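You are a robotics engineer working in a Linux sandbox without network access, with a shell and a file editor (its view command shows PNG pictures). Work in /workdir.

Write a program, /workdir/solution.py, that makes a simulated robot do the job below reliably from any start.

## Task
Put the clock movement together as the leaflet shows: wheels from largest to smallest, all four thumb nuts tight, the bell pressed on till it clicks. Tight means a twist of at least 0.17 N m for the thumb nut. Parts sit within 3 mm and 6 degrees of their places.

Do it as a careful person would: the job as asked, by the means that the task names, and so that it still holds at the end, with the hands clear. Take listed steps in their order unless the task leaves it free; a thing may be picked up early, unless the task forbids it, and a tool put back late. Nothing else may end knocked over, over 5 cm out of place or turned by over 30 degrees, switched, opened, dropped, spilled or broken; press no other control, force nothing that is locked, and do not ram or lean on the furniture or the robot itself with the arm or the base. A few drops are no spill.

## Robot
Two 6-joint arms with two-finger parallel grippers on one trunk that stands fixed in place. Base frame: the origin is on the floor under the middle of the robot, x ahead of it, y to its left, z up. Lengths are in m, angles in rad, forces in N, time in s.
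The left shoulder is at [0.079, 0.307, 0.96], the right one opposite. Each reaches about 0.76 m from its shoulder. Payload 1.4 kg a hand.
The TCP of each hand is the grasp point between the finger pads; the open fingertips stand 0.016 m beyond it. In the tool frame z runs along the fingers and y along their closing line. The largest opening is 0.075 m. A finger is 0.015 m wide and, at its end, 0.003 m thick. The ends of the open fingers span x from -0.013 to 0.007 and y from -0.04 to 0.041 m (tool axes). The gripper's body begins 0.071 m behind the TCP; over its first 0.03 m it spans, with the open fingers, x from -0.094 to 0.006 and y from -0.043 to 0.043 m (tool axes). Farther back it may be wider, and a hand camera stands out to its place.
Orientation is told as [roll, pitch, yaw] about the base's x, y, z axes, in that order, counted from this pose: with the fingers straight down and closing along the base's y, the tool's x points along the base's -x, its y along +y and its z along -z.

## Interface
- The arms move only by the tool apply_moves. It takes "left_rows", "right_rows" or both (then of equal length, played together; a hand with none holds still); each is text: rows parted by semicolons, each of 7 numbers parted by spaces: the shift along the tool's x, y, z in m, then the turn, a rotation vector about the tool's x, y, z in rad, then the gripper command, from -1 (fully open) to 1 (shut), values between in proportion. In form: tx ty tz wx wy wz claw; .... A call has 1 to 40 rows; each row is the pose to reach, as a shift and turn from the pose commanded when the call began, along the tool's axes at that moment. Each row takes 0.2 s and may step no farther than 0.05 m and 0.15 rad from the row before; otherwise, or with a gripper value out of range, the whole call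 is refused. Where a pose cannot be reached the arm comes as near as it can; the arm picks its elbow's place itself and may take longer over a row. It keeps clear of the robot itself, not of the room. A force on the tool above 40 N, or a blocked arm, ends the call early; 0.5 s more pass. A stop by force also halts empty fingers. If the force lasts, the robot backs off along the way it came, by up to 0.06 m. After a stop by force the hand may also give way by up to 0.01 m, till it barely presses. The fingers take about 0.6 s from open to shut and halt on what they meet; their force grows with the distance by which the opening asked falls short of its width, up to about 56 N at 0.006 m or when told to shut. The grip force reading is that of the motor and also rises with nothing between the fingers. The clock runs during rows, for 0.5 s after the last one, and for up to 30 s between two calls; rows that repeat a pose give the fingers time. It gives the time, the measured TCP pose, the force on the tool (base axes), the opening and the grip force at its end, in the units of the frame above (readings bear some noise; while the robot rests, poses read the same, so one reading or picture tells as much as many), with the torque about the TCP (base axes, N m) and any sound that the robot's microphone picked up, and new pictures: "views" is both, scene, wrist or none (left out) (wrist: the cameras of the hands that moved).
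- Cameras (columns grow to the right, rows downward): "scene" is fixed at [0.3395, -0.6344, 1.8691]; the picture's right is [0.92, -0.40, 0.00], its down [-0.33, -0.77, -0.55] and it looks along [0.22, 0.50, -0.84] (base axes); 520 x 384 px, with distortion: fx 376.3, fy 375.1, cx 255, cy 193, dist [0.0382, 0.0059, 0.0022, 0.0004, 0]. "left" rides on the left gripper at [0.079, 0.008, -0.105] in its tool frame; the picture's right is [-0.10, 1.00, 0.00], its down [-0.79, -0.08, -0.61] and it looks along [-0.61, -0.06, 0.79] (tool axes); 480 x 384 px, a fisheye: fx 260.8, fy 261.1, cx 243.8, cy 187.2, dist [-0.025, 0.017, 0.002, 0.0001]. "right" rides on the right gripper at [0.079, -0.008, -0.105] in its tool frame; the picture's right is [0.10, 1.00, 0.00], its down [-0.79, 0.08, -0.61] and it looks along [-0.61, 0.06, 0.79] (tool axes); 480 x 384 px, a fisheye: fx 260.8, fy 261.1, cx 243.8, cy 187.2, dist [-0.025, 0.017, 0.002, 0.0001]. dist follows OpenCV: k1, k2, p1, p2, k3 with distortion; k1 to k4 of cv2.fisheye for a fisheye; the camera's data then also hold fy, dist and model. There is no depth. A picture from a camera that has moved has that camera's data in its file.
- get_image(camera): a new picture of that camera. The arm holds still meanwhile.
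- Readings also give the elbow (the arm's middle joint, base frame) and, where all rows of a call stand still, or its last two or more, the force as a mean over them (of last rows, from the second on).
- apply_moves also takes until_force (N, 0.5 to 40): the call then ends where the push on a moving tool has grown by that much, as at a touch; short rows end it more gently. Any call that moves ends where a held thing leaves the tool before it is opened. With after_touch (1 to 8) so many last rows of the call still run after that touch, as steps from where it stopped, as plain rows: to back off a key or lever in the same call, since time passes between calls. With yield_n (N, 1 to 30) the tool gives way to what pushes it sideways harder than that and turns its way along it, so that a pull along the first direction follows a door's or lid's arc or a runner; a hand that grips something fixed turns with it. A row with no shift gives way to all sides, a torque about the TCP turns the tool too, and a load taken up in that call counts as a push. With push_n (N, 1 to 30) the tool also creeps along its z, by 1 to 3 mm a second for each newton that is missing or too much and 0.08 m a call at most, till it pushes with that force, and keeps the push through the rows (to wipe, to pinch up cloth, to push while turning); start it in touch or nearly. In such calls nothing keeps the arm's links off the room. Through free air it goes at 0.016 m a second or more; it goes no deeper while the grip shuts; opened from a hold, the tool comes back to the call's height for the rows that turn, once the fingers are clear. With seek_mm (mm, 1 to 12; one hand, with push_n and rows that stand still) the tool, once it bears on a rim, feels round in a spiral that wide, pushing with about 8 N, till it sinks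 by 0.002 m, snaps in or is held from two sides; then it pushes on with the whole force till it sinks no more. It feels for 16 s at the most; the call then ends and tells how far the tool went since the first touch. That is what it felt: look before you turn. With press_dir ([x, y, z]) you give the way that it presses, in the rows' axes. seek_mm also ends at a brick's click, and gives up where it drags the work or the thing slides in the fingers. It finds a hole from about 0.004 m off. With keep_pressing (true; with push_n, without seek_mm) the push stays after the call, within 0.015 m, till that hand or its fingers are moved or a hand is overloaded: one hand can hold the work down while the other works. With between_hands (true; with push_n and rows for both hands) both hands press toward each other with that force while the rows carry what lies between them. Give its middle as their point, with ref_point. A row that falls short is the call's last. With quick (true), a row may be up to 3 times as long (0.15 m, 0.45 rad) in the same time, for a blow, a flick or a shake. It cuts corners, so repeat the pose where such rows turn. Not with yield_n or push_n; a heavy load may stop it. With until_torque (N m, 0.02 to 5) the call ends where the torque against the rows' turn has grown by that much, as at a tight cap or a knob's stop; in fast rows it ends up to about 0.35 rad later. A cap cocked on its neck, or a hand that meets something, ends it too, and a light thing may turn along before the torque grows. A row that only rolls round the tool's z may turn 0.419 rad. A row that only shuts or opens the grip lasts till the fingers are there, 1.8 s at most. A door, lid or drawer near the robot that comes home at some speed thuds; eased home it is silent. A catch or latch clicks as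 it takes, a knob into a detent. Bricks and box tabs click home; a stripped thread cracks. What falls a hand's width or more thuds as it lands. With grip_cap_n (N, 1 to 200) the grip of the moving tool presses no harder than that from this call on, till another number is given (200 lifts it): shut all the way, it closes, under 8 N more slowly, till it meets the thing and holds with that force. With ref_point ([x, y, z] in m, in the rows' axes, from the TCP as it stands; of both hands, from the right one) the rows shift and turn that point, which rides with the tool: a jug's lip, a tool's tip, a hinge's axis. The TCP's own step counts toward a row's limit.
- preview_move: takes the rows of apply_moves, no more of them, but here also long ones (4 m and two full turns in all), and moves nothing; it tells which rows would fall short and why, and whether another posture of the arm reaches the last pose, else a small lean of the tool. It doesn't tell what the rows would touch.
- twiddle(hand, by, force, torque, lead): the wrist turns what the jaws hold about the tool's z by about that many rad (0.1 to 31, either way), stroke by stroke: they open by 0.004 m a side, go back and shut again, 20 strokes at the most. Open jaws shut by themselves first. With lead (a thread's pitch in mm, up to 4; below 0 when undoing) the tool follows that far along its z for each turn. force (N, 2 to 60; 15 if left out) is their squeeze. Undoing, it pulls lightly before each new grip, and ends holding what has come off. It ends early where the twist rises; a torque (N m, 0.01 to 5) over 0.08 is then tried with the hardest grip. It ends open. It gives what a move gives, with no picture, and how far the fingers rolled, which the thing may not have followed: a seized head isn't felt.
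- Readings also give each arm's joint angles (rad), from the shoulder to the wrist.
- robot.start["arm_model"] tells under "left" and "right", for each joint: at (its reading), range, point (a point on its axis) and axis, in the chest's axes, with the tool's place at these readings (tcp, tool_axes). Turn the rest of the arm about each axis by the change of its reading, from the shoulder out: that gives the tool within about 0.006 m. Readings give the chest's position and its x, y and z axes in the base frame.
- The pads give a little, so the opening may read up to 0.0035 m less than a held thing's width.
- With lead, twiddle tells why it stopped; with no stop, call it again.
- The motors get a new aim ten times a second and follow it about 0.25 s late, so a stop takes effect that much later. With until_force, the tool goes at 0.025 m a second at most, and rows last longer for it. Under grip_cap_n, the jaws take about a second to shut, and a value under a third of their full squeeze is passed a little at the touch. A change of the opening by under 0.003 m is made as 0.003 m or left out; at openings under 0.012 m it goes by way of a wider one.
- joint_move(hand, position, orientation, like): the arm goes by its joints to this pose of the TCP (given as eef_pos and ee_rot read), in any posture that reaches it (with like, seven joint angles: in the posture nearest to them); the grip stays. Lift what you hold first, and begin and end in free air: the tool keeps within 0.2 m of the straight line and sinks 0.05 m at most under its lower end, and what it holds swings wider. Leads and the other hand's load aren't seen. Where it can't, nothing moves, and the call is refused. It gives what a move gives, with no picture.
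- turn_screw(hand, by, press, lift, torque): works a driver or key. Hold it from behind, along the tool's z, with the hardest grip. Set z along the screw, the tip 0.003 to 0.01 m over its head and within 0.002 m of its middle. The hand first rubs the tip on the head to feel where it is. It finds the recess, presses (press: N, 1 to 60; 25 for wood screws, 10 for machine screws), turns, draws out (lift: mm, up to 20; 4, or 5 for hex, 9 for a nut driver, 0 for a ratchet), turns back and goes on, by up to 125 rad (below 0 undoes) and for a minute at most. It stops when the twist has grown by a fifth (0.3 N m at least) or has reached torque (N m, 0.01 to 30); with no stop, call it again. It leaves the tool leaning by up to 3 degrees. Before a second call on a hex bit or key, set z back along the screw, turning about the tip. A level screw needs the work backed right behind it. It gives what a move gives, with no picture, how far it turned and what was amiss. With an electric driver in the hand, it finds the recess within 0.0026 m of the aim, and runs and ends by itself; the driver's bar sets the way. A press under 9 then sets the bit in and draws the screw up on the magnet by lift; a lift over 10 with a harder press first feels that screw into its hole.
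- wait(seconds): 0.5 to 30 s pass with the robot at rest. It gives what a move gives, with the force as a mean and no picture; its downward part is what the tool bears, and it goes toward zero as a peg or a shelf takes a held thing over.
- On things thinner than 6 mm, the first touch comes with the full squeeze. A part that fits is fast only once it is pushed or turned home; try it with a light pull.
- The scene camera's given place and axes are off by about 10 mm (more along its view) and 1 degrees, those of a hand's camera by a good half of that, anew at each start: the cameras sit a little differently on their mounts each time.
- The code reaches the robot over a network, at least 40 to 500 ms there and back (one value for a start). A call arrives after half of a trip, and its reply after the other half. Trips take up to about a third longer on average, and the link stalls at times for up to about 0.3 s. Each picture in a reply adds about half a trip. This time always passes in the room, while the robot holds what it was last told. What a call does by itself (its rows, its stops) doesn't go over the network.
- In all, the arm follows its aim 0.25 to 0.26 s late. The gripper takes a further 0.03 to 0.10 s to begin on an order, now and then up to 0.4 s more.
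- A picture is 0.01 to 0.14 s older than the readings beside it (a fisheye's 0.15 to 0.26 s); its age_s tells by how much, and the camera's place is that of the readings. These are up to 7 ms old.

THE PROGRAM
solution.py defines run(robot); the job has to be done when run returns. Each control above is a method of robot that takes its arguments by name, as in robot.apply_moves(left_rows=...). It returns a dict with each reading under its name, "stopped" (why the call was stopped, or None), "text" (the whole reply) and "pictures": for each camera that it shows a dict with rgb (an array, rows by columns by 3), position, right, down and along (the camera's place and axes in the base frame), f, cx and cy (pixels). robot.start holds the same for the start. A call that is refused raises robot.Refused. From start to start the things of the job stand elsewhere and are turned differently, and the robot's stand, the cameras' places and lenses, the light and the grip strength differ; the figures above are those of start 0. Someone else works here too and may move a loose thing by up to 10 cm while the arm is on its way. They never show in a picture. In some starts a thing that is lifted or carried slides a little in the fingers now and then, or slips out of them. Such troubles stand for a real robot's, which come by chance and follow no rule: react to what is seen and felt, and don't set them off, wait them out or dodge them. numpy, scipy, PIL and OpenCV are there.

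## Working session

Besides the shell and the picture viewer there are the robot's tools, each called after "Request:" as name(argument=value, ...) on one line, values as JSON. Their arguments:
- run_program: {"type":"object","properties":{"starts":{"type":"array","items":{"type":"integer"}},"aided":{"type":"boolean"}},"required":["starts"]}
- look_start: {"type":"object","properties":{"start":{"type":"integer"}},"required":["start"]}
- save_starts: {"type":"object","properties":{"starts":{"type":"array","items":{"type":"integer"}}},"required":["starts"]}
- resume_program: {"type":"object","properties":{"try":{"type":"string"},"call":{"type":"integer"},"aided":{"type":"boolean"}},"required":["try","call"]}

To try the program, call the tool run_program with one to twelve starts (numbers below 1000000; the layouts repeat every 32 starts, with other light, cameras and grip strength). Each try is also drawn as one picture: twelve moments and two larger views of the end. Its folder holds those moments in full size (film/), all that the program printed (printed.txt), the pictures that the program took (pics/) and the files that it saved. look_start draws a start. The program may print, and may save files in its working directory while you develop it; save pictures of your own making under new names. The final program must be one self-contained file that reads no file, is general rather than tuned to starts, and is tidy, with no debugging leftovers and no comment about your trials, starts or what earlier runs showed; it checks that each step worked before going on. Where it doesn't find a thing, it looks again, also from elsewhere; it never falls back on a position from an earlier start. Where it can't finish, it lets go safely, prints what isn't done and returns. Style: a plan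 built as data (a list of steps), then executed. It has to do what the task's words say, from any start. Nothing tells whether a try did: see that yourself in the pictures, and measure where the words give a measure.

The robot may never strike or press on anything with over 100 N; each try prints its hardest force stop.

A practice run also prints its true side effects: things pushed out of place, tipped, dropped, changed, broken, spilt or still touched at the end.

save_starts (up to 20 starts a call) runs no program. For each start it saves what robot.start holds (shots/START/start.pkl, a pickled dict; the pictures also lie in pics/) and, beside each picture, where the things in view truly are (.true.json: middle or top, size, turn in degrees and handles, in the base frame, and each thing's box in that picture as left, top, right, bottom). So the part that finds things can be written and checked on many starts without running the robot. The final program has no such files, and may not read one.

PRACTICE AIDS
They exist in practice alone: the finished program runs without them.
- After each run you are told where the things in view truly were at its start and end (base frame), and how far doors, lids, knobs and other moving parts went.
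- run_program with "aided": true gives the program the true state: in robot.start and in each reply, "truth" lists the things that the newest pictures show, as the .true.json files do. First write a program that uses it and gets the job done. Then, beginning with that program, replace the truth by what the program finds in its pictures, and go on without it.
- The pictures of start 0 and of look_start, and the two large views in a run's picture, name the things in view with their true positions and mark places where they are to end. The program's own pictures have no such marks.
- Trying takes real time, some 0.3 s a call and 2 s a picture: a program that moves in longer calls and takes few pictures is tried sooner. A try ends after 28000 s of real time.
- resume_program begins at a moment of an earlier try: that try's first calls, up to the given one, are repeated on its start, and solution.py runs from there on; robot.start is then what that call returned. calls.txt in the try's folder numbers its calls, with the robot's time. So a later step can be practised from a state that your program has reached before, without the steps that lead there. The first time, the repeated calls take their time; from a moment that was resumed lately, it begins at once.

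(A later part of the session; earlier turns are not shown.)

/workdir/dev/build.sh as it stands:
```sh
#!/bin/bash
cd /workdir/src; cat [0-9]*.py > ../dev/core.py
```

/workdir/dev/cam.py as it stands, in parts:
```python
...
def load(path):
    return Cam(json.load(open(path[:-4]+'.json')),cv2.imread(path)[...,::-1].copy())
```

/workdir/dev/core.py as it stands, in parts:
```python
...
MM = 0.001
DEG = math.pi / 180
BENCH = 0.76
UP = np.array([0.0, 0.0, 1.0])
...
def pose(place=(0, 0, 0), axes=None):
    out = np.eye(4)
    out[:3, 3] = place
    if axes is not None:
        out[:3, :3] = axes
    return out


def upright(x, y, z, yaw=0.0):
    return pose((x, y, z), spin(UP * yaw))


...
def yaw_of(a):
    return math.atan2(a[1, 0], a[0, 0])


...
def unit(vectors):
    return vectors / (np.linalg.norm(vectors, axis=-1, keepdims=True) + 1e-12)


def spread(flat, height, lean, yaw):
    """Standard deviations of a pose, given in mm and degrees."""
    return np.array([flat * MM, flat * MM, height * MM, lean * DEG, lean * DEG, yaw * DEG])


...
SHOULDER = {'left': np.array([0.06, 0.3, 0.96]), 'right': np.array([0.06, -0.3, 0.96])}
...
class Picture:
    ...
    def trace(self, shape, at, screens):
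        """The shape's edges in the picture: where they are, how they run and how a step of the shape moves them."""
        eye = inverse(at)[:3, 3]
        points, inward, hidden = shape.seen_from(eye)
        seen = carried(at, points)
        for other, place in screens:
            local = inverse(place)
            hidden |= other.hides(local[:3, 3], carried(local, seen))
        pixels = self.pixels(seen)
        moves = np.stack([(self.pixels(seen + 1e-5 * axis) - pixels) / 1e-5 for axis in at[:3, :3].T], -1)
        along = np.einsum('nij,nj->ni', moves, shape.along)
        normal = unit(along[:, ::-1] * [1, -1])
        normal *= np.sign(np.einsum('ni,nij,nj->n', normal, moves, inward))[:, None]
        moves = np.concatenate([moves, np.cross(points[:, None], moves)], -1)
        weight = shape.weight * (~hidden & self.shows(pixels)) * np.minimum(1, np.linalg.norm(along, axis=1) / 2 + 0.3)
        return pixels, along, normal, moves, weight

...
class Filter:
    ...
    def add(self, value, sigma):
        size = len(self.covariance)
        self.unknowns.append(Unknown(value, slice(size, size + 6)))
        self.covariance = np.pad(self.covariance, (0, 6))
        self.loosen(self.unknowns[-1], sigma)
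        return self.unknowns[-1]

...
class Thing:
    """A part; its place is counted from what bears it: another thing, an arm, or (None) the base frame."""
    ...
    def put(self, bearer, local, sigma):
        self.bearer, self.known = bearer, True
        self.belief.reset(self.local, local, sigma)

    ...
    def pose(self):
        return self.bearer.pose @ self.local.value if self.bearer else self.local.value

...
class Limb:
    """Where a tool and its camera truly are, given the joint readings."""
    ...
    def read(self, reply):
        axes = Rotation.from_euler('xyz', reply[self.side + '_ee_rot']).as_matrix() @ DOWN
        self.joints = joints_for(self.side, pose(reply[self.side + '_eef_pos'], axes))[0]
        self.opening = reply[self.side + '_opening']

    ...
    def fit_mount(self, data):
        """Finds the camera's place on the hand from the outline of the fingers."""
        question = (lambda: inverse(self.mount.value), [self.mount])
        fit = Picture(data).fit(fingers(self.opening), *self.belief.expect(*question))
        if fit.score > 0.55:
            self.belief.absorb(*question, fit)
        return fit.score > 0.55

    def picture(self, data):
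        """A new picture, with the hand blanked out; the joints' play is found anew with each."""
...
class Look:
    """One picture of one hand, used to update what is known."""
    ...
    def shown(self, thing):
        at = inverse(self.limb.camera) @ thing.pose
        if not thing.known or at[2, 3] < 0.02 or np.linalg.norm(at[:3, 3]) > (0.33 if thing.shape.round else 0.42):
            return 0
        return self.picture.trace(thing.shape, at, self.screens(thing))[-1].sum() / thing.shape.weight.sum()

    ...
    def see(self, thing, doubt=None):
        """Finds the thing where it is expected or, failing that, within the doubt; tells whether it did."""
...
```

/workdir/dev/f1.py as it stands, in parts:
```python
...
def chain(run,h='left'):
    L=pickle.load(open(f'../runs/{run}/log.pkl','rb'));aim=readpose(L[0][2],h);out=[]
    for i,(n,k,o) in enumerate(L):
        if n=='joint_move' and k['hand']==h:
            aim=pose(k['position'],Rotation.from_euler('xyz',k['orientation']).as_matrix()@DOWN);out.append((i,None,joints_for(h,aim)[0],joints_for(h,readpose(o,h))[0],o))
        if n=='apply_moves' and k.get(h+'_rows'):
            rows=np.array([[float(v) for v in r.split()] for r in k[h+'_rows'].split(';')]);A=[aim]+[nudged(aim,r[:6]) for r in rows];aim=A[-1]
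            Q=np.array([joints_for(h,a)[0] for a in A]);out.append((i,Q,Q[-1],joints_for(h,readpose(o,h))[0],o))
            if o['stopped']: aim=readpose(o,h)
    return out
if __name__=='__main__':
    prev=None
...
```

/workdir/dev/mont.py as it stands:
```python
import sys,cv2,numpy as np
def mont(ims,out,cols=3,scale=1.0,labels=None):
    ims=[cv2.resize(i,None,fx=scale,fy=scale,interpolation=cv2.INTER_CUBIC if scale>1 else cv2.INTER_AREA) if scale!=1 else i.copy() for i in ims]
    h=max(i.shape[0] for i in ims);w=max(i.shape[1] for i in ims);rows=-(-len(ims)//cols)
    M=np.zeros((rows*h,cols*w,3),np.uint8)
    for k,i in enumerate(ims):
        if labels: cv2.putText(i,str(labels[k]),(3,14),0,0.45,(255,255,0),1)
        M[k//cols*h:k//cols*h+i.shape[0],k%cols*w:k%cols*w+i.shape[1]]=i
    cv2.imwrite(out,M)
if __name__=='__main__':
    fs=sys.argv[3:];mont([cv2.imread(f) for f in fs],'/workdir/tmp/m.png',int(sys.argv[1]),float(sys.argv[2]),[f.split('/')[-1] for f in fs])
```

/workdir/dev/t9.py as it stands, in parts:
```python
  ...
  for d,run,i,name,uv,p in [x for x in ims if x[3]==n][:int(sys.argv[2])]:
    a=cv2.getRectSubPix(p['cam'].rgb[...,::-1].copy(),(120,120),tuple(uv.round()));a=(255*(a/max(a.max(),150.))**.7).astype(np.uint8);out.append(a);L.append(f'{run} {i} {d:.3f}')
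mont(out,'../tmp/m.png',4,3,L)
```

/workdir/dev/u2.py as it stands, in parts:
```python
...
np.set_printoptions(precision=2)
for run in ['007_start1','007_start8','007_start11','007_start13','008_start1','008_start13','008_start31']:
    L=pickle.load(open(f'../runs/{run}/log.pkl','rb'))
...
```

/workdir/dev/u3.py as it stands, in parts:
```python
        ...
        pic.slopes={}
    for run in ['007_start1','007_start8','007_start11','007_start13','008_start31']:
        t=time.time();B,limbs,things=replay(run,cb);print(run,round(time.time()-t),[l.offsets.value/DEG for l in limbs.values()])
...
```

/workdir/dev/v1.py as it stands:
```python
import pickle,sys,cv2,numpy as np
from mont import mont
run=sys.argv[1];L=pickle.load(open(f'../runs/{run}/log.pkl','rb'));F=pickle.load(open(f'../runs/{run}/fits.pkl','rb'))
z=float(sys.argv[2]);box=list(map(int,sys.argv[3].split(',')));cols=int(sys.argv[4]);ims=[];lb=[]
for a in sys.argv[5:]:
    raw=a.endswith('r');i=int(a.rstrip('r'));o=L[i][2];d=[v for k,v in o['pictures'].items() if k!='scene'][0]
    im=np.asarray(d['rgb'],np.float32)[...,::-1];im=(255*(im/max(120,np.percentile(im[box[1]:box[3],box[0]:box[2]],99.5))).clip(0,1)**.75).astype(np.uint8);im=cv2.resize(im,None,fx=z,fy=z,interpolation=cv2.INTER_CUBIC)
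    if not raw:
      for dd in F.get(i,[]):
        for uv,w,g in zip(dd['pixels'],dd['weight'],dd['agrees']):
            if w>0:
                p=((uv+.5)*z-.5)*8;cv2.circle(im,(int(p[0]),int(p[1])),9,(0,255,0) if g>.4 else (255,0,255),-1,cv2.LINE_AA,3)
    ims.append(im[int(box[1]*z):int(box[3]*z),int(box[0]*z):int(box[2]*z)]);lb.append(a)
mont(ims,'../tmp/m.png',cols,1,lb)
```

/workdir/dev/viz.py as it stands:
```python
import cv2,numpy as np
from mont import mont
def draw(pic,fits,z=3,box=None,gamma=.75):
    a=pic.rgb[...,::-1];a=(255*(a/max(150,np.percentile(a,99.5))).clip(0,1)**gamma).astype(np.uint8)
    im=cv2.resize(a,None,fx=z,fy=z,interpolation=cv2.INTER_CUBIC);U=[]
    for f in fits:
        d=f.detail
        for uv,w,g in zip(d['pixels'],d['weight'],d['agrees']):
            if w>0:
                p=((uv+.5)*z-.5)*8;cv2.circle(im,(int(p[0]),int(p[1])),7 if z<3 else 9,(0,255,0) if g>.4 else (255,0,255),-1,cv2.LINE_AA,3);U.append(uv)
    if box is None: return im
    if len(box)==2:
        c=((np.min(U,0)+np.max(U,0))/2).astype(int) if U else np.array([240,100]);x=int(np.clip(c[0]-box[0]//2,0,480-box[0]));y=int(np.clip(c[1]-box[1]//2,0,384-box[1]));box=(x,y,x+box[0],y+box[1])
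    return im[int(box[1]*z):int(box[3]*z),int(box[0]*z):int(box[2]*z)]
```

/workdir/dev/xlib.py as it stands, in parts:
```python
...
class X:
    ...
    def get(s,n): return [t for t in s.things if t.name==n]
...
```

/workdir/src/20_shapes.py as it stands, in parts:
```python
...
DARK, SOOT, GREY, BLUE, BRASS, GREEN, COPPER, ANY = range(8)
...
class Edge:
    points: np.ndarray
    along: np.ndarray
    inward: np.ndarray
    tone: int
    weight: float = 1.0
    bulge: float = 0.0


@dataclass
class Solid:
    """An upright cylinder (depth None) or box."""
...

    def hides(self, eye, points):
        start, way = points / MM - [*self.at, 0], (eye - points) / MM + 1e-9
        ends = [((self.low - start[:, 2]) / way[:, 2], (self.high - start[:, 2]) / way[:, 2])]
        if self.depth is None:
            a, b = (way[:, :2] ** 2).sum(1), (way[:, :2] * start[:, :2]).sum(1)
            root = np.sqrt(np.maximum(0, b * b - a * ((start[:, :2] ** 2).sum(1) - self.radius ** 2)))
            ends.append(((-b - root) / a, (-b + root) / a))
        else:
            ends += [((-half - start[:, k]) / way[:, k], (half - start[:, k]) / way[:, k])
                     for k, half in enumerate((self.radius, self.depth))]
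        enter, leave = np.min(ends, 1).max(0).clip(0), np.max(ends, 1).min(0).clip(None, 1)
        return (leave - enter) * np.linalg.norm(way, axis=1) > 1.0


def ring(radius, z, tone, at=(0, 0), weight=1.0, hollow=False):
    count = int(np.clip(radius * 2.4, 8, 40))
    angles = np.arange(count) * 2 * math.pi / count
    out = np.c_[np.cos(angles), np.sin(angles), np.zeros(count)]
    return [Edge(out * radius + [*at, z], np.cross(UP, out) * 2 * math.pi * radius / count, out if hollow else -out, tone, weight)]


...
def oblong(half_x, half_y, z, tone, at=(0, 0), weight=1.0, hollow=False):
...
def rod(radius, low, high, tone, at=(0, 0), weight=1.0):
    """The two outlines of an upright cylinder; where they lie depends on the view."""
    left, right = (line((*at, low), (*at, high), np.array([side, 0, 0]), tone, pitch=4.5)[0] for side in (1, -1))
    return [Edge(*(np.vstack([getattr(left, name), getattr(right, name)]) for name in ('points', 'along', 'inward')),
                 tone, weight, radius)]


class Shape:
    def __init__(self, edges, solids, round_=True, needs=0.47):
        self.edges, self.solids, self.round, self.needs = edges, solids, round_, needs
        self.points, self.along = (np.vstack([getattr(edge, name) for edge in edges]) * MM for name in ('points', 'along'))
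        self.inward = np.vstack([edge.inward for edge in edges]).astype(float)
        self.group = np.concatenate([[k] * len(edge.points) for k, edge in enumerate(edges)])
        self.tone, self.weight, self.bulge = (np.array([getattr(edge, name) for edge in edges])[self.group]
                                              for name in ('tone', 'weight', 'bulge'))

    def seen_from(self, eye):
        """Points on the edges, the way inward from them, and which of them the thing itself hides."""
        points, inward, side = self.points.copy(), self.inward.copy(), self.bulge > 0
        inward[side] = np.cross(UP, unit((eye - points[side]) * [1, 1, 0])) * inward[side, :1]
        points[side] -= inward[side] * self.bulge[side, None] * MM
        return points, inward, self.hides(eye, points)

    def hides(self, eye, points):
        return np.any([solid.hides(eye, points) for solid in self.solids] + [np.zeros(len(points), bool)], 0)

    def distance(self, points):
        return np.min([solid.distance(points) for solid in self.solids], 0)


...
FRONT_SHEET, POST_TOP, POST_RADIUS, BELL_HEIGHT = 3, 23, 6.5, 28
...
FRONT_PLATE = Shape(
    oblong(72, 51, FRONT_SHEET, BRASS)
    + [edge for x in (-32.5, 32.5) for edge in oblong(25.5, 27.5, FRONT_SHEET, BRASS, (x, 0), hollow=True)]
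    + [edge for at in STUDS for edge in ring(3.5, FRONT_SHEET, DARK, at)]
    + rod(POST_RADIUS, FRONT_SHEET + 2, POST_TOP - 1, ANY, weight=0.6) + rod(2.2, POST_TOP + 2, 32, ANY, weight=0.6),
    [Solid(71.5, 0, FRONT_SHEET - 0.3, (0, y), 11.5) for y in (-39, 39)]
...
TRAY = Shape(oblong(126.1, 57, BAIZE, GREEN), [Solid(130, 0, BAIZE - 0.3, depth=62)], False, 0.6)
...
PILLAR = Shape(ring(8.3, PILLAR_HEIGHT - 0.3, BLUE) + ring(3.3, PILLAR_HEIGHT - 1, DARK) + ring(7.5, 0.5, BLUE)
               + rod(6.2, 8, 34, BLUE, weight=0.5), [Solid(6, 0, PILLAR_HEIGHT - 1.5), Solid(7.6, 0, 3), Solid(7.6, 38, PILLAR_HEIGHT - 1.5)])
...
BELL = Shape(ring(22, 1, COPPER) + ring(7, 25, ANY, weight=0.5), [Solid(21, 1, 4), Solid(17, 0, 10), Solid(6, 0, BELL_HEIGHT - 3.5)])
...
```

```bash
cd /workdir; for d in runs/00[3-6]*; do echo $d $(wc -l < $d/printed.txt); done; grep -l "cmd" runs/*/printed.txt; f=$(grep -l "cmd" runs/*/printed.txt | head -1); grep "^right [0-9]" $f | awk -F'cmd|lag' '{split($2,a," "); print $2, $3}' | sed 's/\[ */[/g; s/  */ /g' | awk -F']' '{split($1,a," "); print a[1], $2"]"}' | head -64 | paste - - 
```

```text
runs/003_start5
runs/004_start0 48
runs/005_start0 164
runs/006_start0 41
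runs/006_start1 41
runs/005_start0/printed.txt
[0.  [6.8 6.6 -9. 1.3 9.8 -8.5]	[0.  [6.2 5.5 -6.5 -0.1 10.2 -7.1]
[5.  [3.4 2.9 -4.4 6.8 4.9 -2.9]	[10.  [4.3 -4.6 3.4 9.3 7.2 -0.9]
[15.  [3.3 -8. 6.2 4.4 5.9 3.9]	[20.  [3.7 -12.7 11. 5.3 11.3 9.2]
[25.  [4.9 -17.1 11.7 1.2 8.3 6.4]	[30.  [6.9 -17.3 5.4 5.8 13.6 10.3]
[35.  [7.5 -18.8 5.6 4.3 10.6 8. ]	[40.  [6.7 -21. 8.8 2.9 10.9 12.1]
[45.  [5.8 -20.7 10.8 2.7 9.4 9.2]	[50.  [5.8 -11.5 -1.4 6.5 13.8 9.3]
[45.  [1.3 -6.7 -6.9 2.2 8.9 4.8]	[40.  [-2.9 -0.4 -12.8 2.8 4. -1.3]
[35.  [-3.7 4.8 -14.3 -0.7 0.6 -5.9]	[30.  [-6.6 7. 0.1 -6.1 -3.8 -9.5]
[25.  [-6. 10.4 -5.7 -7.1 -4.6 -5.2]	[20.  [-7.3 11.2 -7. -11.5 -8.7 -10.4]
[15.  [-3.8 8.7 -0.1 -14. -4.8 -5. ]	[10.  [-4.3 4. 2.3 -16.5 -8.7 -5.7]
[5.  [-6.8 6.8 0.4 -5. -11.2 -4. ]	[0.  [-4.3 11.9 -6.3 -8.1 -11.4 -9.5]
[-5.  [-7.1 14.5 -12.6 -7.3 -14.9 -8.5]	[-10.  [-5. 14.9 -14.3 -7.3 -8.5 -3.7]
[-15.  [-2.8 14.3 -11.6 -3.1 -7. -8.4]	[-20.  [-6.6 16. -10.3 -10. -10.9 -9.3]
[-25.  [-1.5 15.1 -10. -3. -4.3 -3.5]	[-30.  [-4.8 12.3 -7.5 -7.8 -10.5 -5.9]
[-35.  [-5.4 13.8 -8.7 -5.9 -6.5 -6.7]	[-40.  [-5.1 9.9 -5.8 -12. -9.9 -6.6]
[-45.  [-4.6 7. 3.1 -9. -5.5 -6.3]	[-50.  [-6.9 10.9 -1.8 -9. -9.1 -9.6]
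[-48.  [-5. 10.3 -1.3 -3.9 -7.2 -7.7]	[-46.  [-3.2 6.5 3.1 -4.5 -5.2 -5.9]
[-44.  [-1.5 4.8 4.2 -1.9 -3. -3.2]	[-42.  [0.3 3.1 5.7 0.3 -1.1 -1.5]
[-40.  [0.1 2. 5.6 2.5 -0.1 0.4]	[-38.  [1.4 0.5 -1.2 3.7 2.4 3.6]
[-36.  [2.4 -1. -0.4 6.5 4.2 4.6]	[-34.  [4.6 -3.8 -8.1 7. 6.4 6.8]
[-32.  [4. -5.3 -7.7 3.2 3.7 2.4]	[-30.  [6.3 -7.9 -4.9 0.9 9.4 6.6]
[-28.  [7. -10.7 -0.3 1.2 11.1 7.3]	[-26.  [9. -12.3 1. 3.5 13. 9.3]
[-24.  [4.3 -13.1 1.2 -1.9 3.9 2.9]	[-22.  [5.3 -16.8 6.4 -2.4 8.2 5.8]
[-20.  [7.1 -18.9 8.9 -0.8 10.1 7.6]	[-18.  [4.3 -15.4 7.3 3.2 9.7 5.1]
[-16.  [5.2 -13. 2.8 4.6 12.5 6. ]	[-14.  [4.6 -14.4 2.8 0.7 7.3 2.5]
[-12.  [6.1 -16.6 5.9 1.8 9.7 6. ]	[-10.  [6.2 -17.2 9.2 2.1 11.2 6.2]
[-8.  [4.5 -17.3 7.1 0.1 8.2 7.4]	[-6.  [6.2 -18.8 10.4 0.3 10.2 9.1]
[-4.  [6.9 -14.6 8.1 1.4 11.8 9.9]	[-2.  [5.5 -16.3 9.4 0.5 7.5 6.6]
[0.  [6.2 -19.6 14. -0.8 9.3 7.3]	[100.  [2. -17.9 13.4 6.6 5.5 6.9]
[100.  [1.7 -17.7 13. 6.7 5.4 6.6]	[-100.  [-5.6 14.6 -5.4 -10.1 -5.7 -8.4]
[-100.  [-5.4 14.2 -4.3 -10.8 -5.6 -8.2]	[0.  [5. -3.7 -9.9 15.3 11.1 8.2]
[0.  [4.9 -3.3 -10.9 16. 11.1 8.1]	bash: runs/003_start5/printed.txt: No such file or directory
```

```bash
cd /workdir/dev; python3 - <<'E'
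import pickle,json
L=pickle.load(open('../runs/010_start12/log.pkl','rb'))
seen=set()
for t in L[0][2]['truth']:
    if t['name'] not in seen: seen.add(t['name']);print({k:v for k,v in t.items() if k!='box'})
for r in ['009_start1','010_start12','010_start25']:
    L=pickle.load(open(f'../runs/{r}/log.pkl','rb'));T=[o['truth'] for n,k,o in L if o.get('truth')][-1]
    print(r,[(t['name'],t['centre'],t['yaw'],t['tilt']) for t in T if t['name'] in('clock back plate','spring barrel','large wheel','blued pillar') and t['centre'][2]>.8])
E
python3 v1.py 010_start12 3 60,0,420,200 2 7r 9r 15r 168r
```

```text
{'name': 'clock back plate', 'centre': [0.405, 0.088, 0.803], 'size': [0.164, 0.12, 0.087], 'yaw': 90.0, 'tilt': 0, 'foot_top_z': [0.76, 0.847]}
{'name': 'spring barrel', 'centre': [0.433, 0.352, 0.788], 'size': [0.052, 0.049, 0.04], 'yaw': -111.0, 'tilt': 0, 'foot_top_z': [0.768, 0.808]}
{'name': 'large wheel', 'centre': [0.46, 0.424, 0.788], 'size': [0.045, 0.043, 0.04], 'yaw': -111.0, 'tilt': 0, 'foot_top_z': [0.768, 0.808]}
{'name': 'middle wheel', 'centre': [0.407, 0.283, 0.788], 'size': [0.037, 0.035, 0.04], 'yaw': -111.0, 'tilt': 0, 'foot_top_z': [0.768, 0.808]}
{'name': 'small wheel', 'centre': [0.385, 0.224, 0.788], 'size': [0.029, 0.028, 0.04], 'yaw': -111.0, 'tilt': 0, 'foot_top_z': [0.768, 0.808]}
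{'name': 'blued pillar', 'centre': [0.39, 0.429, 0.789], 'size': [0.016, 0.016, 0.042], 'yaw': -111.0, 'tilt': 0, 'foot_top_z': [0.768, 0.81]}
{'name': 'clock front plate', 'centre': [0.473, -0.144, 0.776], 'size': [0.144, 0.102, 0.033], 'yaw': -180.0, 'tilt': 0, 'foot_top_z': [0.76, 0.793]}
{'name': 'thumb nut', 'centre': [0.425, -0.231, 0.767], 'size': [0.025, 0.025, 0.014], 'yaw': -41.0, 'tilt': 0, 'foot_top_z': [0.76, 0.774]}
{'name': 'copper bell', 'centre': [0.343, -0.226, 0.774], 'size': [0.044, 0.042, 0.028], 'yaw': -101.0, 'tilt': 0, 'foot_top_z': [0.76, 0.788]}
{'name': 'plate rest', 'centre': [0.338, -0.105, 0.765], 'size': [0.08, 0.112, 0.01], 'yaw': -90.0, 'tilt': 0, 'foot_top_z': [0.76, 0.77]}
009_start1 [('clock back plate', [0.375, 0.027, 0.803], -91.0, 0), ('spring barrel', [0.375, 0.063, 0.811], -125.0, 0)]
010_start12 [('clock back plate', [0.405, 0.088, 0.803], 90.0, 0), ('spring barrel', [0.407, 0.052, 0.811], -150.0, 0), ('blued pillar', [0.366, 0.148, 0.812], -158.0, 0)]
010_start25 [('clock back plate', [0.433, 0.112, 0.803], 7.0, 0), ('spring barrel', [0.397, 0.106, 0.811], -132.0, 0)]
```

View /workdir/tmp/m.png

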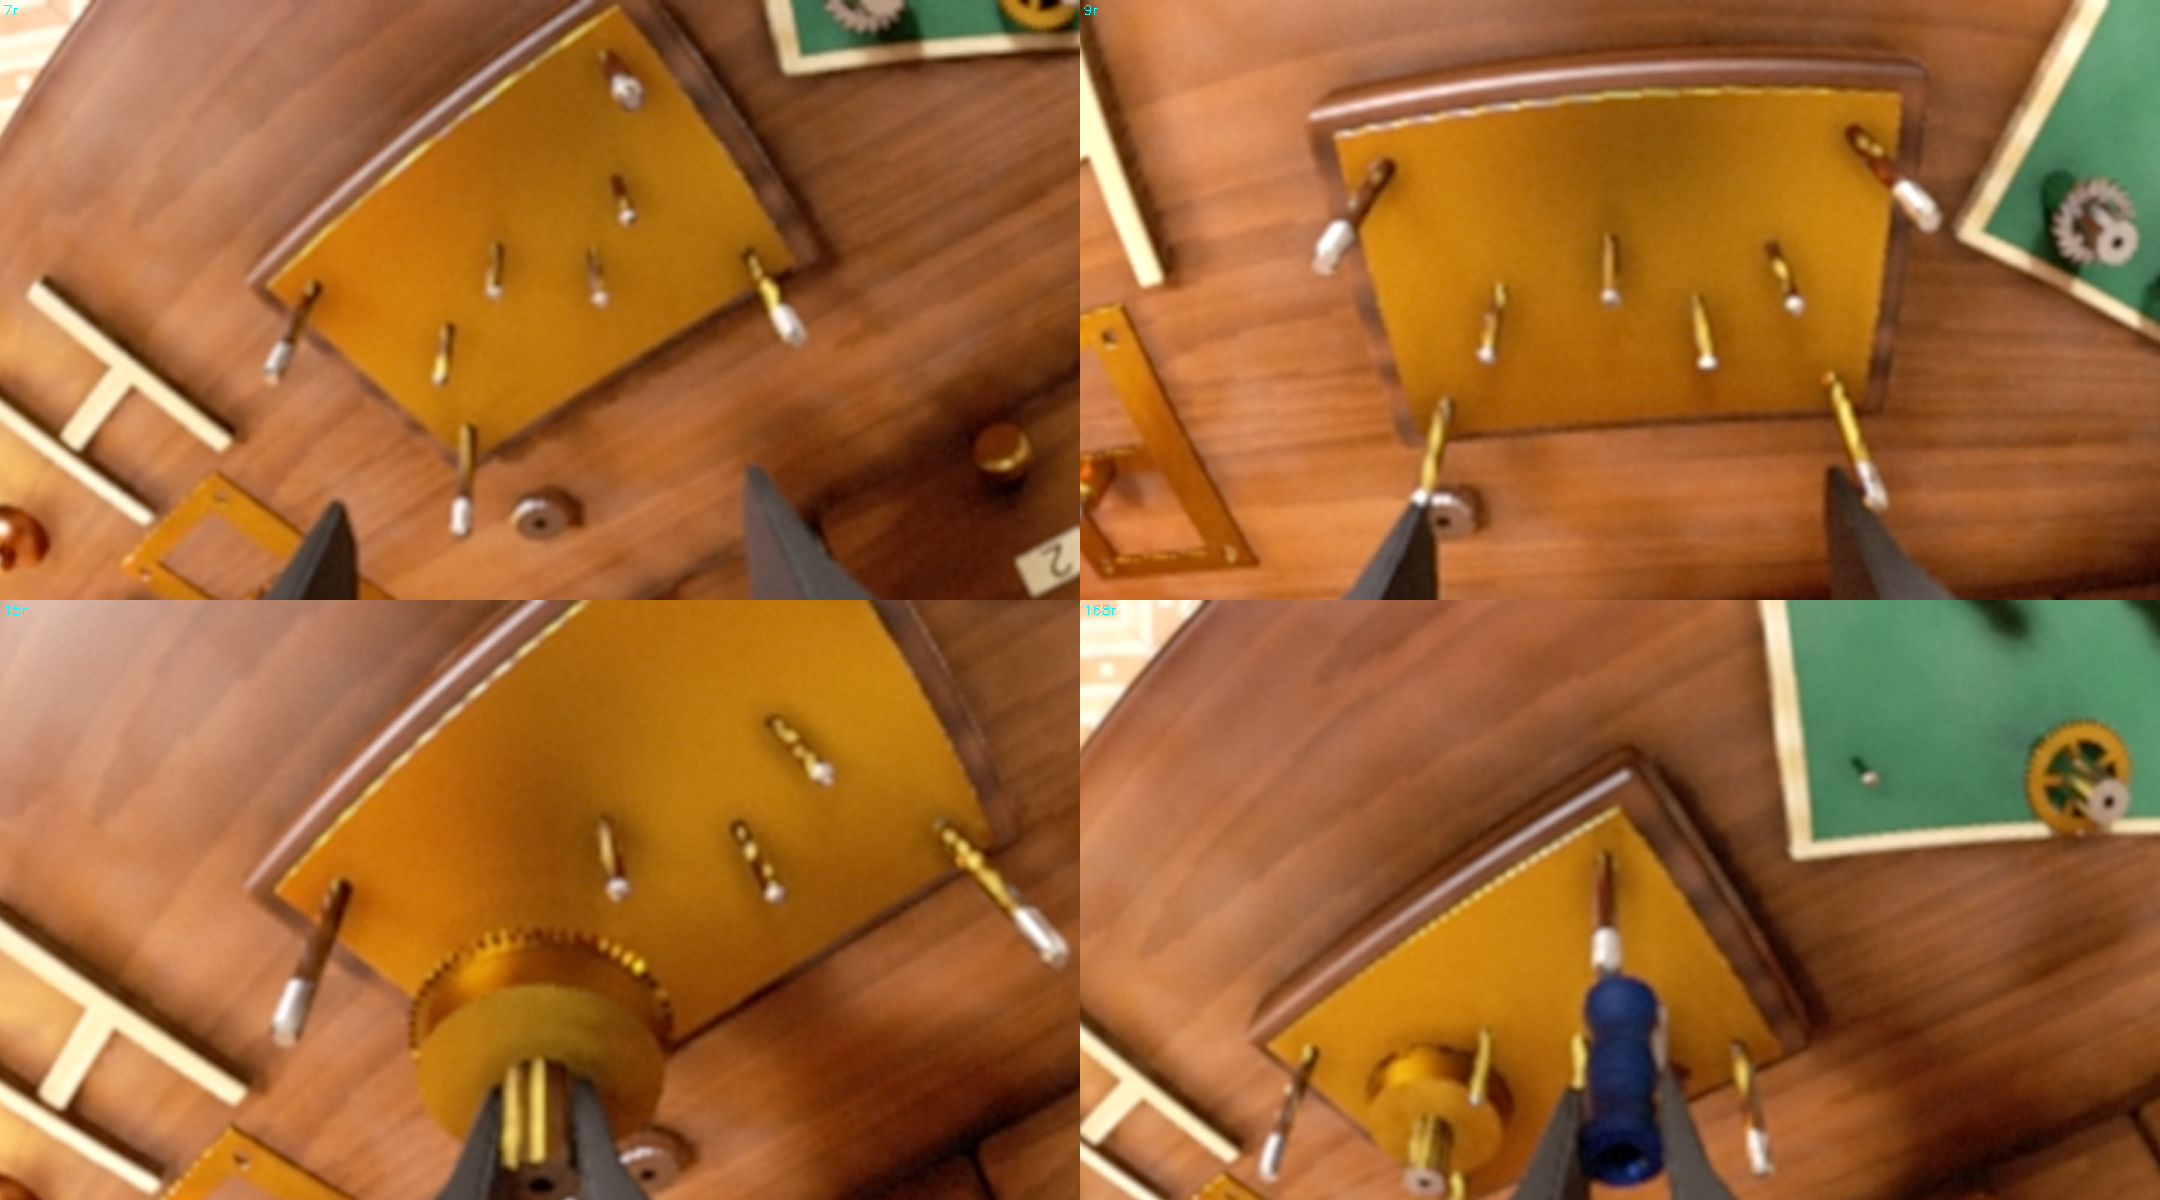

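```bash
cd /workdir/dev; grep -n "look" ../runs/009_start1/log.txt | cut -c1-110 | sed -n '7,9p;20,40p' | head -30; python3 - <<'E'
import pickle
for r in ['009_start1','010_start12','010_start25']:
    L=pickle.load(open(f'../runs/{r}/log.pkl','rb'))
    print(r,[(i,round(o['left_opening']*1000)) for i,(n,k,o) in enumerate(L) if 'left' in o.get('pictures',{}) and (i==0 or abs(o['left_opening']-L[i-1][2].get('left_opening',0))>.003)])
E
```

```text
16:  look 10 [('tray', 0.87), ('spring b', 0.73), ('middle w', 0.72), ('large wh', 0.74), ('small wh', 0.76), 
18:  look 11 [('tray', 0.91), ('spring b', 0.63), ('large wh', 0.7), ('middle w', 0.61), ('small wh', 0.76), (
20:  look 12 [('tray', 0.91), ('spring b', 0.66), ('large wh', 0.74), ('middle w', 0.61), ('small wh', 0.77), 
68:  look 37 [('tray', 0.92), ('large wh', 0.7), ('blued pi', 0.58), ('blued pi', 0.73), ('middle w', 0.7)] pl
70:  look 38 [('tray', 0.9), ('large wh', 0.08), ('middle w', 0.72), ('blued pi', 0.77), ('blued pi', 0.71), (
73:  look 39 [('clock fr', 0.61), ('clock ba', 0.74), ('large wh', 0.07), ('spring b', 0.57), ('small wh', 0.6
76:  look 40 [('clock fr', 0.6), ('clock ba', 0.71), ('large wh', 0.04), ('spring b', 0.54), ('small wh', 0.65
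127:  look 60 [('clock fr', 0.57), ('clock ba', 0.7), ('large wh', 0.1), ('small wh', 0.75), ('spring b', 0.59
131:  look 61 [('tray', 0.83), ('middle w', 0.74), ('small wh', 0.71), ('blued pi', 0.77), ('blued pi', 0.64)]
133:  look 62 [('tray', 0.85), ('middle w', 0.6), ('small wh', 0.69), ('blued pi', 0.69), ('blued pi', 0.7), (
135:  look 63 [('tray', 0.9), ('middle w', 0.6), ('small wh', 0.65), ('blued pi', 0.7), ('blued pi', 0.74)] pl
139:  look 64 [('tray', 0.89), ('middle w', 0.7), ('small wh', 0.63), ('blued pi', 0.69), ('blued pi', 0.74)] 
141:  look 65 [('tray', 0.82), ('middle w', 0.66), ('small wh', 0.71), ('blued pi', 0.77), ('blued pi', 0.67)]
144:  look 66 [('clock fr', 0.59), ('clock ba', 0.67), ('middle w', 0.58), ('large wh', 0.07), ('spring b', 0.
147:  look 67 [('clock fr', 0.64), ('clock ba', 0.71), ('middle w', 0.6), ('large wh', 0.11), ('spring b', 0.6
150:  look 68 [('clock fr', 0.64), ('clock ba', 0.74), ('middle w', 0.63), ('large wh', 0.07), ('spring b', 0.
153:  look 69 [('clock fr', 0.63), ('clock ba', 0.7), ('middle w', 0.53), ('large wh', 0.1), ('spring b', 0.63
172:  look 74 [('clock fr', 0.65), ('clock ba', 0.67), ('middle w', 0.23), ('large wh', 0.11), ('spring b', 0.
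176:  look 75 [('tray', 0.94), ('clock ba', 0.72), ('small wh', 0.59), ('blued pi', 0.66), ('spring b', 0.68)]
178:  look 76 [('tray', 0.94), ('small wh', 0.62), ('blued pi', 0.69)] play [-0.15  0.14  0.68]
180:  look 77 [('tray', 0.94), ('small wh', 0.65), ('blued pi', 0.7)] play [-0.13  0.41  0.41]
184:  look 78 [('tray', 0.94), ('small wh', 0.66), ('blued pi', 0.71)] play [-0.18  0.3   0.25]
186:  look 79 [('tray', 0.94), ('clock ba', 0.7), ('small wh', 0.61), ('blued pi', 0.67), ('spring b', 0.65)] 
189:  look 80 [('clock fr', 0.62), ('clock ba', 0.64), ('small wh', 0.67), ('middle w', 0.15), ('large wh', 0.
009_start1 [(0, 75), (4, 75), (10, 34), (13, 13), (32, 26), (34, 34), (37, 13), (38, 0), (59, 26), (61, 34), (64, 12), (73, 26), (75, 34), (78, 12), (84, 26)]
010_start12 [(0, 75), (4, 75), (10, 35), (13, 13), (83, 25), (85, 35), (88, 12), (161, 26), (163, 35), (166, 15), (236, 26)]
010_start25 [(0, 75), (4, 75), (10, 35), (13, 13), (83, 26), (85, 35), (88, 12)]
```

```bash
cd /workdir/dev; python3 v1.py 009_start1 4 180,105,310,230 4 36r 37r 64r 65r 67r 69r 79r 80r
```

```text
(no output)
```

View /workdir/tmp/m.png

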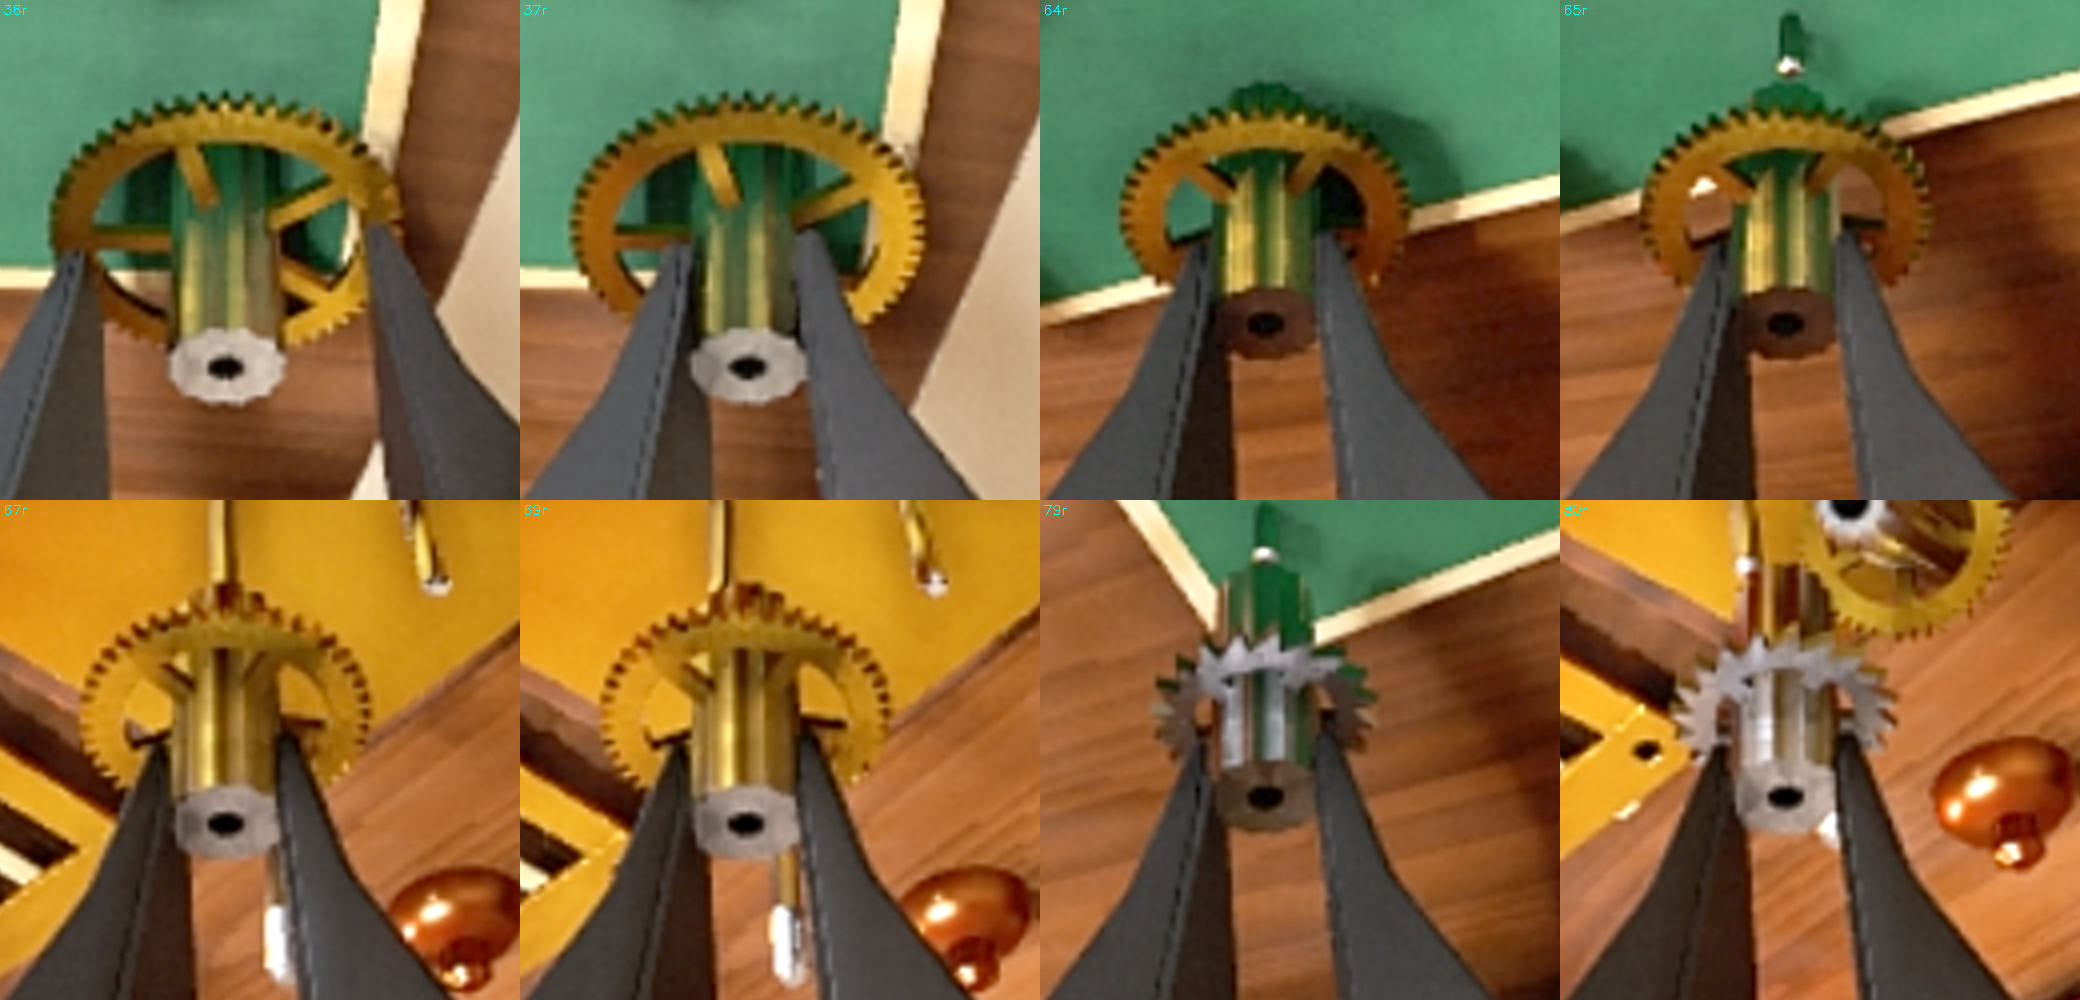

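```bash
cd /workdir/src; python3 - <<'E'
s=open('20_shapes.py').read()
s=s.replace("""    weight: float = 1.0
    bulge: float = 0.0
""","""    weight: float = 1.0
    bulge: float = 0.0
    facing: int = 0
""")
s=s.replace("""def ring(radius, z, tone, at=(0, 0), weight=1.0, hollow=False):
""","""def ring(radius, z, tone, at=(0, 0), weight=1.0, hollow=False, facing=0):
    \"\"\"A level circle; with facing 1 only the half toward the eye counts, with -1 only the other.\"\"\"
""")
s=s.replace("out if hollow else -out, tone, weight)]","out if hollow else -out, tone, weight,\n                 facing=facing)]")
s=s.replace('''class Shape:''','''def ball(radius, z, tone, at=(0, 0), weight=1.0):
    """The outline of a ball: a circle that faces the eye."""
    edge = ring(radius, z, tone)[0]
    return [Edge(np.tile([*at, z], (len(edge.points), 1)), edge.along, edge.inward, tone, weight, -radius)]


class Shape:''')
a=s.index("        self.tone, self.weight, self.bulge = ");b=s.index("    def hides(self, eye, points):\n        return np.any")
s=s[:a]+'''        self.tone, self.weight, self.bulge, self.facing = (np.array([getattr(edge, name) for edge in edges])[self.group]
                                                           for name in ('tone', 'weight', 'bulge', 'facing'))

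    def seen_from(self, eye):
        """Points on the edges, the ways along and inward from them, and which of them are hidden by the thing itself."""
        along, inward = self.along.copy(), self.inward.copy()
        view = unit(eye - self.points)
        side = unit(np.cross(UP, view))
        over = np.cross(view, side)
        curved, balls = self.bulge != 0, self.bulge < 0
        inward[curved] = (side * inward[:, :1] + over * inward[:, 1:2])[curved]
        along[balls] = (side * along[:, :1] + over * along[:, 1:2])[balls]
        points = self.points - inward * abs(self.bulge)[:, None] * MM
        return points, along, inward, self.hides(eye, points) | (self.facing * (inward * view).sum(1) > 0)

'''+s[b:]
open('20_shapes.py','w').write(s)
s=open('30_vision.py').read()
s=s.replace("points, inward, hidden = shape.seen_from(eye)","points, along, inward, hidden = shape.seen_from(eye)").replace("moves, shape.along)","moves, along)")
open('30_vision.py','w').write(s)
E
cd ../dev; ./build.sh; cat > ba1.py <<'E'
import pickle,sys,time,json,os
from core import *
import core
from viz import *
np.set_printoptions(precision=2,suppress=True,linewidth=200)
ST=[(60,39),(-60,39),(-60,-39),(60,-39)]
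P0=dict(hx=72.3,hy=51.3,pz=31,sr=3,sz0=74,sz1=86.5,sr1=2.6,br=2,bz=62.5,p0x=-36.1,p0y=-1.6,p1x=-4.6,p1y=10.8,p2x=18.1,p2y=-9.6,p3x=39,p3y=6.9,
 fx=72,fy=51,fz=3,fcx=32.5,fwx=25.5,fwy=27.5,fh=3.5,fbr=2.2,fbz=31,tx=126.1,ty=57,tz=8,hub=7.1,hz=40,hole=1.7,
 w0r=26,w0z=3.5,w0r2=22.5,w0z2=16.3,w1r=22.7,w1z=19.3,w1i=16.5,w2r=18.8,w2z=22.7,w2i=13,w3r=13,w3z=27,w3i=9,
 plr=8.3,plz=41.7,plh=3.3,plhz=41,plf=7.5,plfz=.5,plw=6.2,nr=12.4,nz=14,nh=2.7,ber=22,bez=1,bkr=7,bkz=25)
def build(p):
    g=type('g',(),p);PI=[(p[f'p{k}x'],p[f'p{k}y']) for k in range(4)];S={}
    S['clock back plate']=Shape(oblong(g.hx,g.hy,g.pz,BRASS)
      +[e for at in ST for e in rod(g.sr,75,84,GREY,at,1.5)+ring(g.sr,g.sz0,GREY,at,.7,facing=1)+ring(g.sr1,g.sz1,GREY,at,.7,facing=-1)]
      +[e for at in ST for e in rod(2.5,33,72,ANY,at,.2)]
      +[e for at in PI for e in ball(g.br,g.bz,GREY,at,1.2)],
      [Solid(82,0,24,depth=60),Solid(71.5,0,30,depth=50.5)]+[Solid(2,0,86,at) for at in ST]+[Solid(1.2,0,60,at) for at in PI],False)
    S['clock front plate']=Shape(oblong(g.fx,g.fy,g.fz,BRASS)+[e for x in (-g.fcx,g.fcx) for e in oblong(g.fwx,g.fwy,g.fz,BRASS,(x,0),hollow=True)]
      +[e for at in ST for e in ring(g.fh,g.fz,DARK,at)]+rod(POST_RADIUS,5,22,ANY,weight=.4)+ball(g.fbr,g.fbz,GREY),FRONT_PLATE.solids[:-1],False)
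    S['tray']=Shape(oblong(g.tx,g.ty,g.tz,GREEN),TRAY.solids,False,.6)
    def wh(r,z,tone,edges=(),solids=()): return Shape(ring(g.hub,g.hz,GREY)+ring(g.hole,g.hz,DARK,weight=3)+ring(r,z,tone)+list(edges),[Solid(6.6,0,39),Solid(r-1,z-2,z-.8),*solids])
    S['spring barrel']=wh(g.w0r,g.w0z,BRASS,ring(g.w0r2,g.w0z2,BRASS),[Solid(21.5,0,15.5)])
    S['large wheel']=wh(g.w1r,g.w1z,BRASS,ring(g.w1i,g.w1z,BRASS,hollow=True));S['middle wheel']=wh(g.w2r,g.w2z,BRASS,ring(g.w2i,g.w2z,BRASS,hollow=True))
    S['small wheel']=wh(g.w3r,g.w3z,GREY,ring(g.w3i,g.w3z,GREY,hollow=True))
    S['blued pillar']=Shape(ring(g.plr,g.plz,BLUE)+ring(g.plh,g.plhz,DARK)+ring(g.plf,g.plfz,BLUE)+rod(g.plw,8,34,BLUE,weight=.5),PILLAR.solids)
    S['thumb nut']=Shape(ring(g.nr,g.nz,GREY)+ring(g.nh,g.nz,DARK,weight=2),[Solid(11.5,0,13)])
    S['copper bell']=Shape(ring(g.ber,g.bez,COPPER)+ring(g.bkr,g.bkz,ANY,weight=.5),BELL.solids)
    return S
def collect(run,S):
    L=pickle.load(open(f'../runs/{run}/log.pkl','rb'));B=Filter();limbs={h:Limb(B,h,L[0][2]) for h in SHOULDER};T={}
    stop=next((i for i,(n,k,o) in enumerate(L) if o.get('left_opening',1)<.02 and run>'009'),len(L));L=L[:stop]
    for n,k,o in L:
        for t in o.get('truth',[]):
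            if not any(m==t['name'] and np.linalg.norm(np.subtract(c,t['centre']))<.01 for m,c in T): T[(t['name'],tuple(t['centre']))]=t
    things=[]
    for t in T.values():
        if t['name'] in S and t['tilt']==0:
            th=Thing(B,t['name'],S[t['name']]);th.true=upright(*t['centre'][:2],t['foot_top_z'][0],t['yaw']*DEG);th.put(None,th.true,spread(.5,.2,.1,.001 if th.shape.round else .5));things.append(th)
    P=[t for t in things if t.name=='blued pillar']
    if len(P)==4:
        tr=Thing(B,'tray',S['tray']);tr.true=None;c=np.mean([p.place for p in P],0);tr.put(None,upright(c[0],c[1],BENCH,yaw_of(P[0].pose))@pose((.001,.038,0)),spread(1,.2,.1,1));things.insert(0,tr)
    for h,l in limbs.items(): l.fit_mount(L[0][2]['pictures'][h])
    views=[]
    for rnd in range(2):
      for i,(n,k,o) in enumerate(L):
        for h,d in o.get('pictures',{}).items():
            if h=='scene' or h+'_opening' not in o or (k.get('tag') or [0])[0] in('fing','sweep','dith') or (rnd==0 and i%2): continue
            l=limbs[h];l.read(o);lk=Look(l,d,things)
            for th in sorted(things,key=lambda t:(t.shape.round,-lk.shown(t))): lk.see(th,None if th.shape.round else spread(6,3,1.5,3))
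            good=[things.index(t) for t,f in lk.fits.items() if f.good and np.linalg.norm(f.pose[:3,3])<.3]
            if rnd and good: lk.picture.slopes={};lk.picture.rgb=lk.picture.rgb.astype(np.uint8);views.append(dict(pic=lk.picture,cam=l.camera,good=good,tag=f'{run} {i}'))
    return dict(things=[dict(name=t.name,pose=t.pose,true=t.true) for t in things],views=views)
if __name__=='__main__':
    S=build(P0);D=[]
    for run in ['007_start1','007_start8','007_start11','007_start13','008_start1','008_start13','008_start31','009_start1','010_start12','010_start25']:
        t=time.time();D.append(collect(run,S));print(run,len(D[-1]['views']),round(time.time()-t),flush=True)
    pickle.dump(D,open('../tmp/ba.pkl','wb'))
E
python3 ba1.py
```

```text
007_start1 22 6
007_start8 23 8
007_start11 20 9
007_start13 22 7
008_start1 26 7
008_start13 26 8
008_start31 26 6
009_start1 9 3
010_start12 9 3
010_start25 9 4
```

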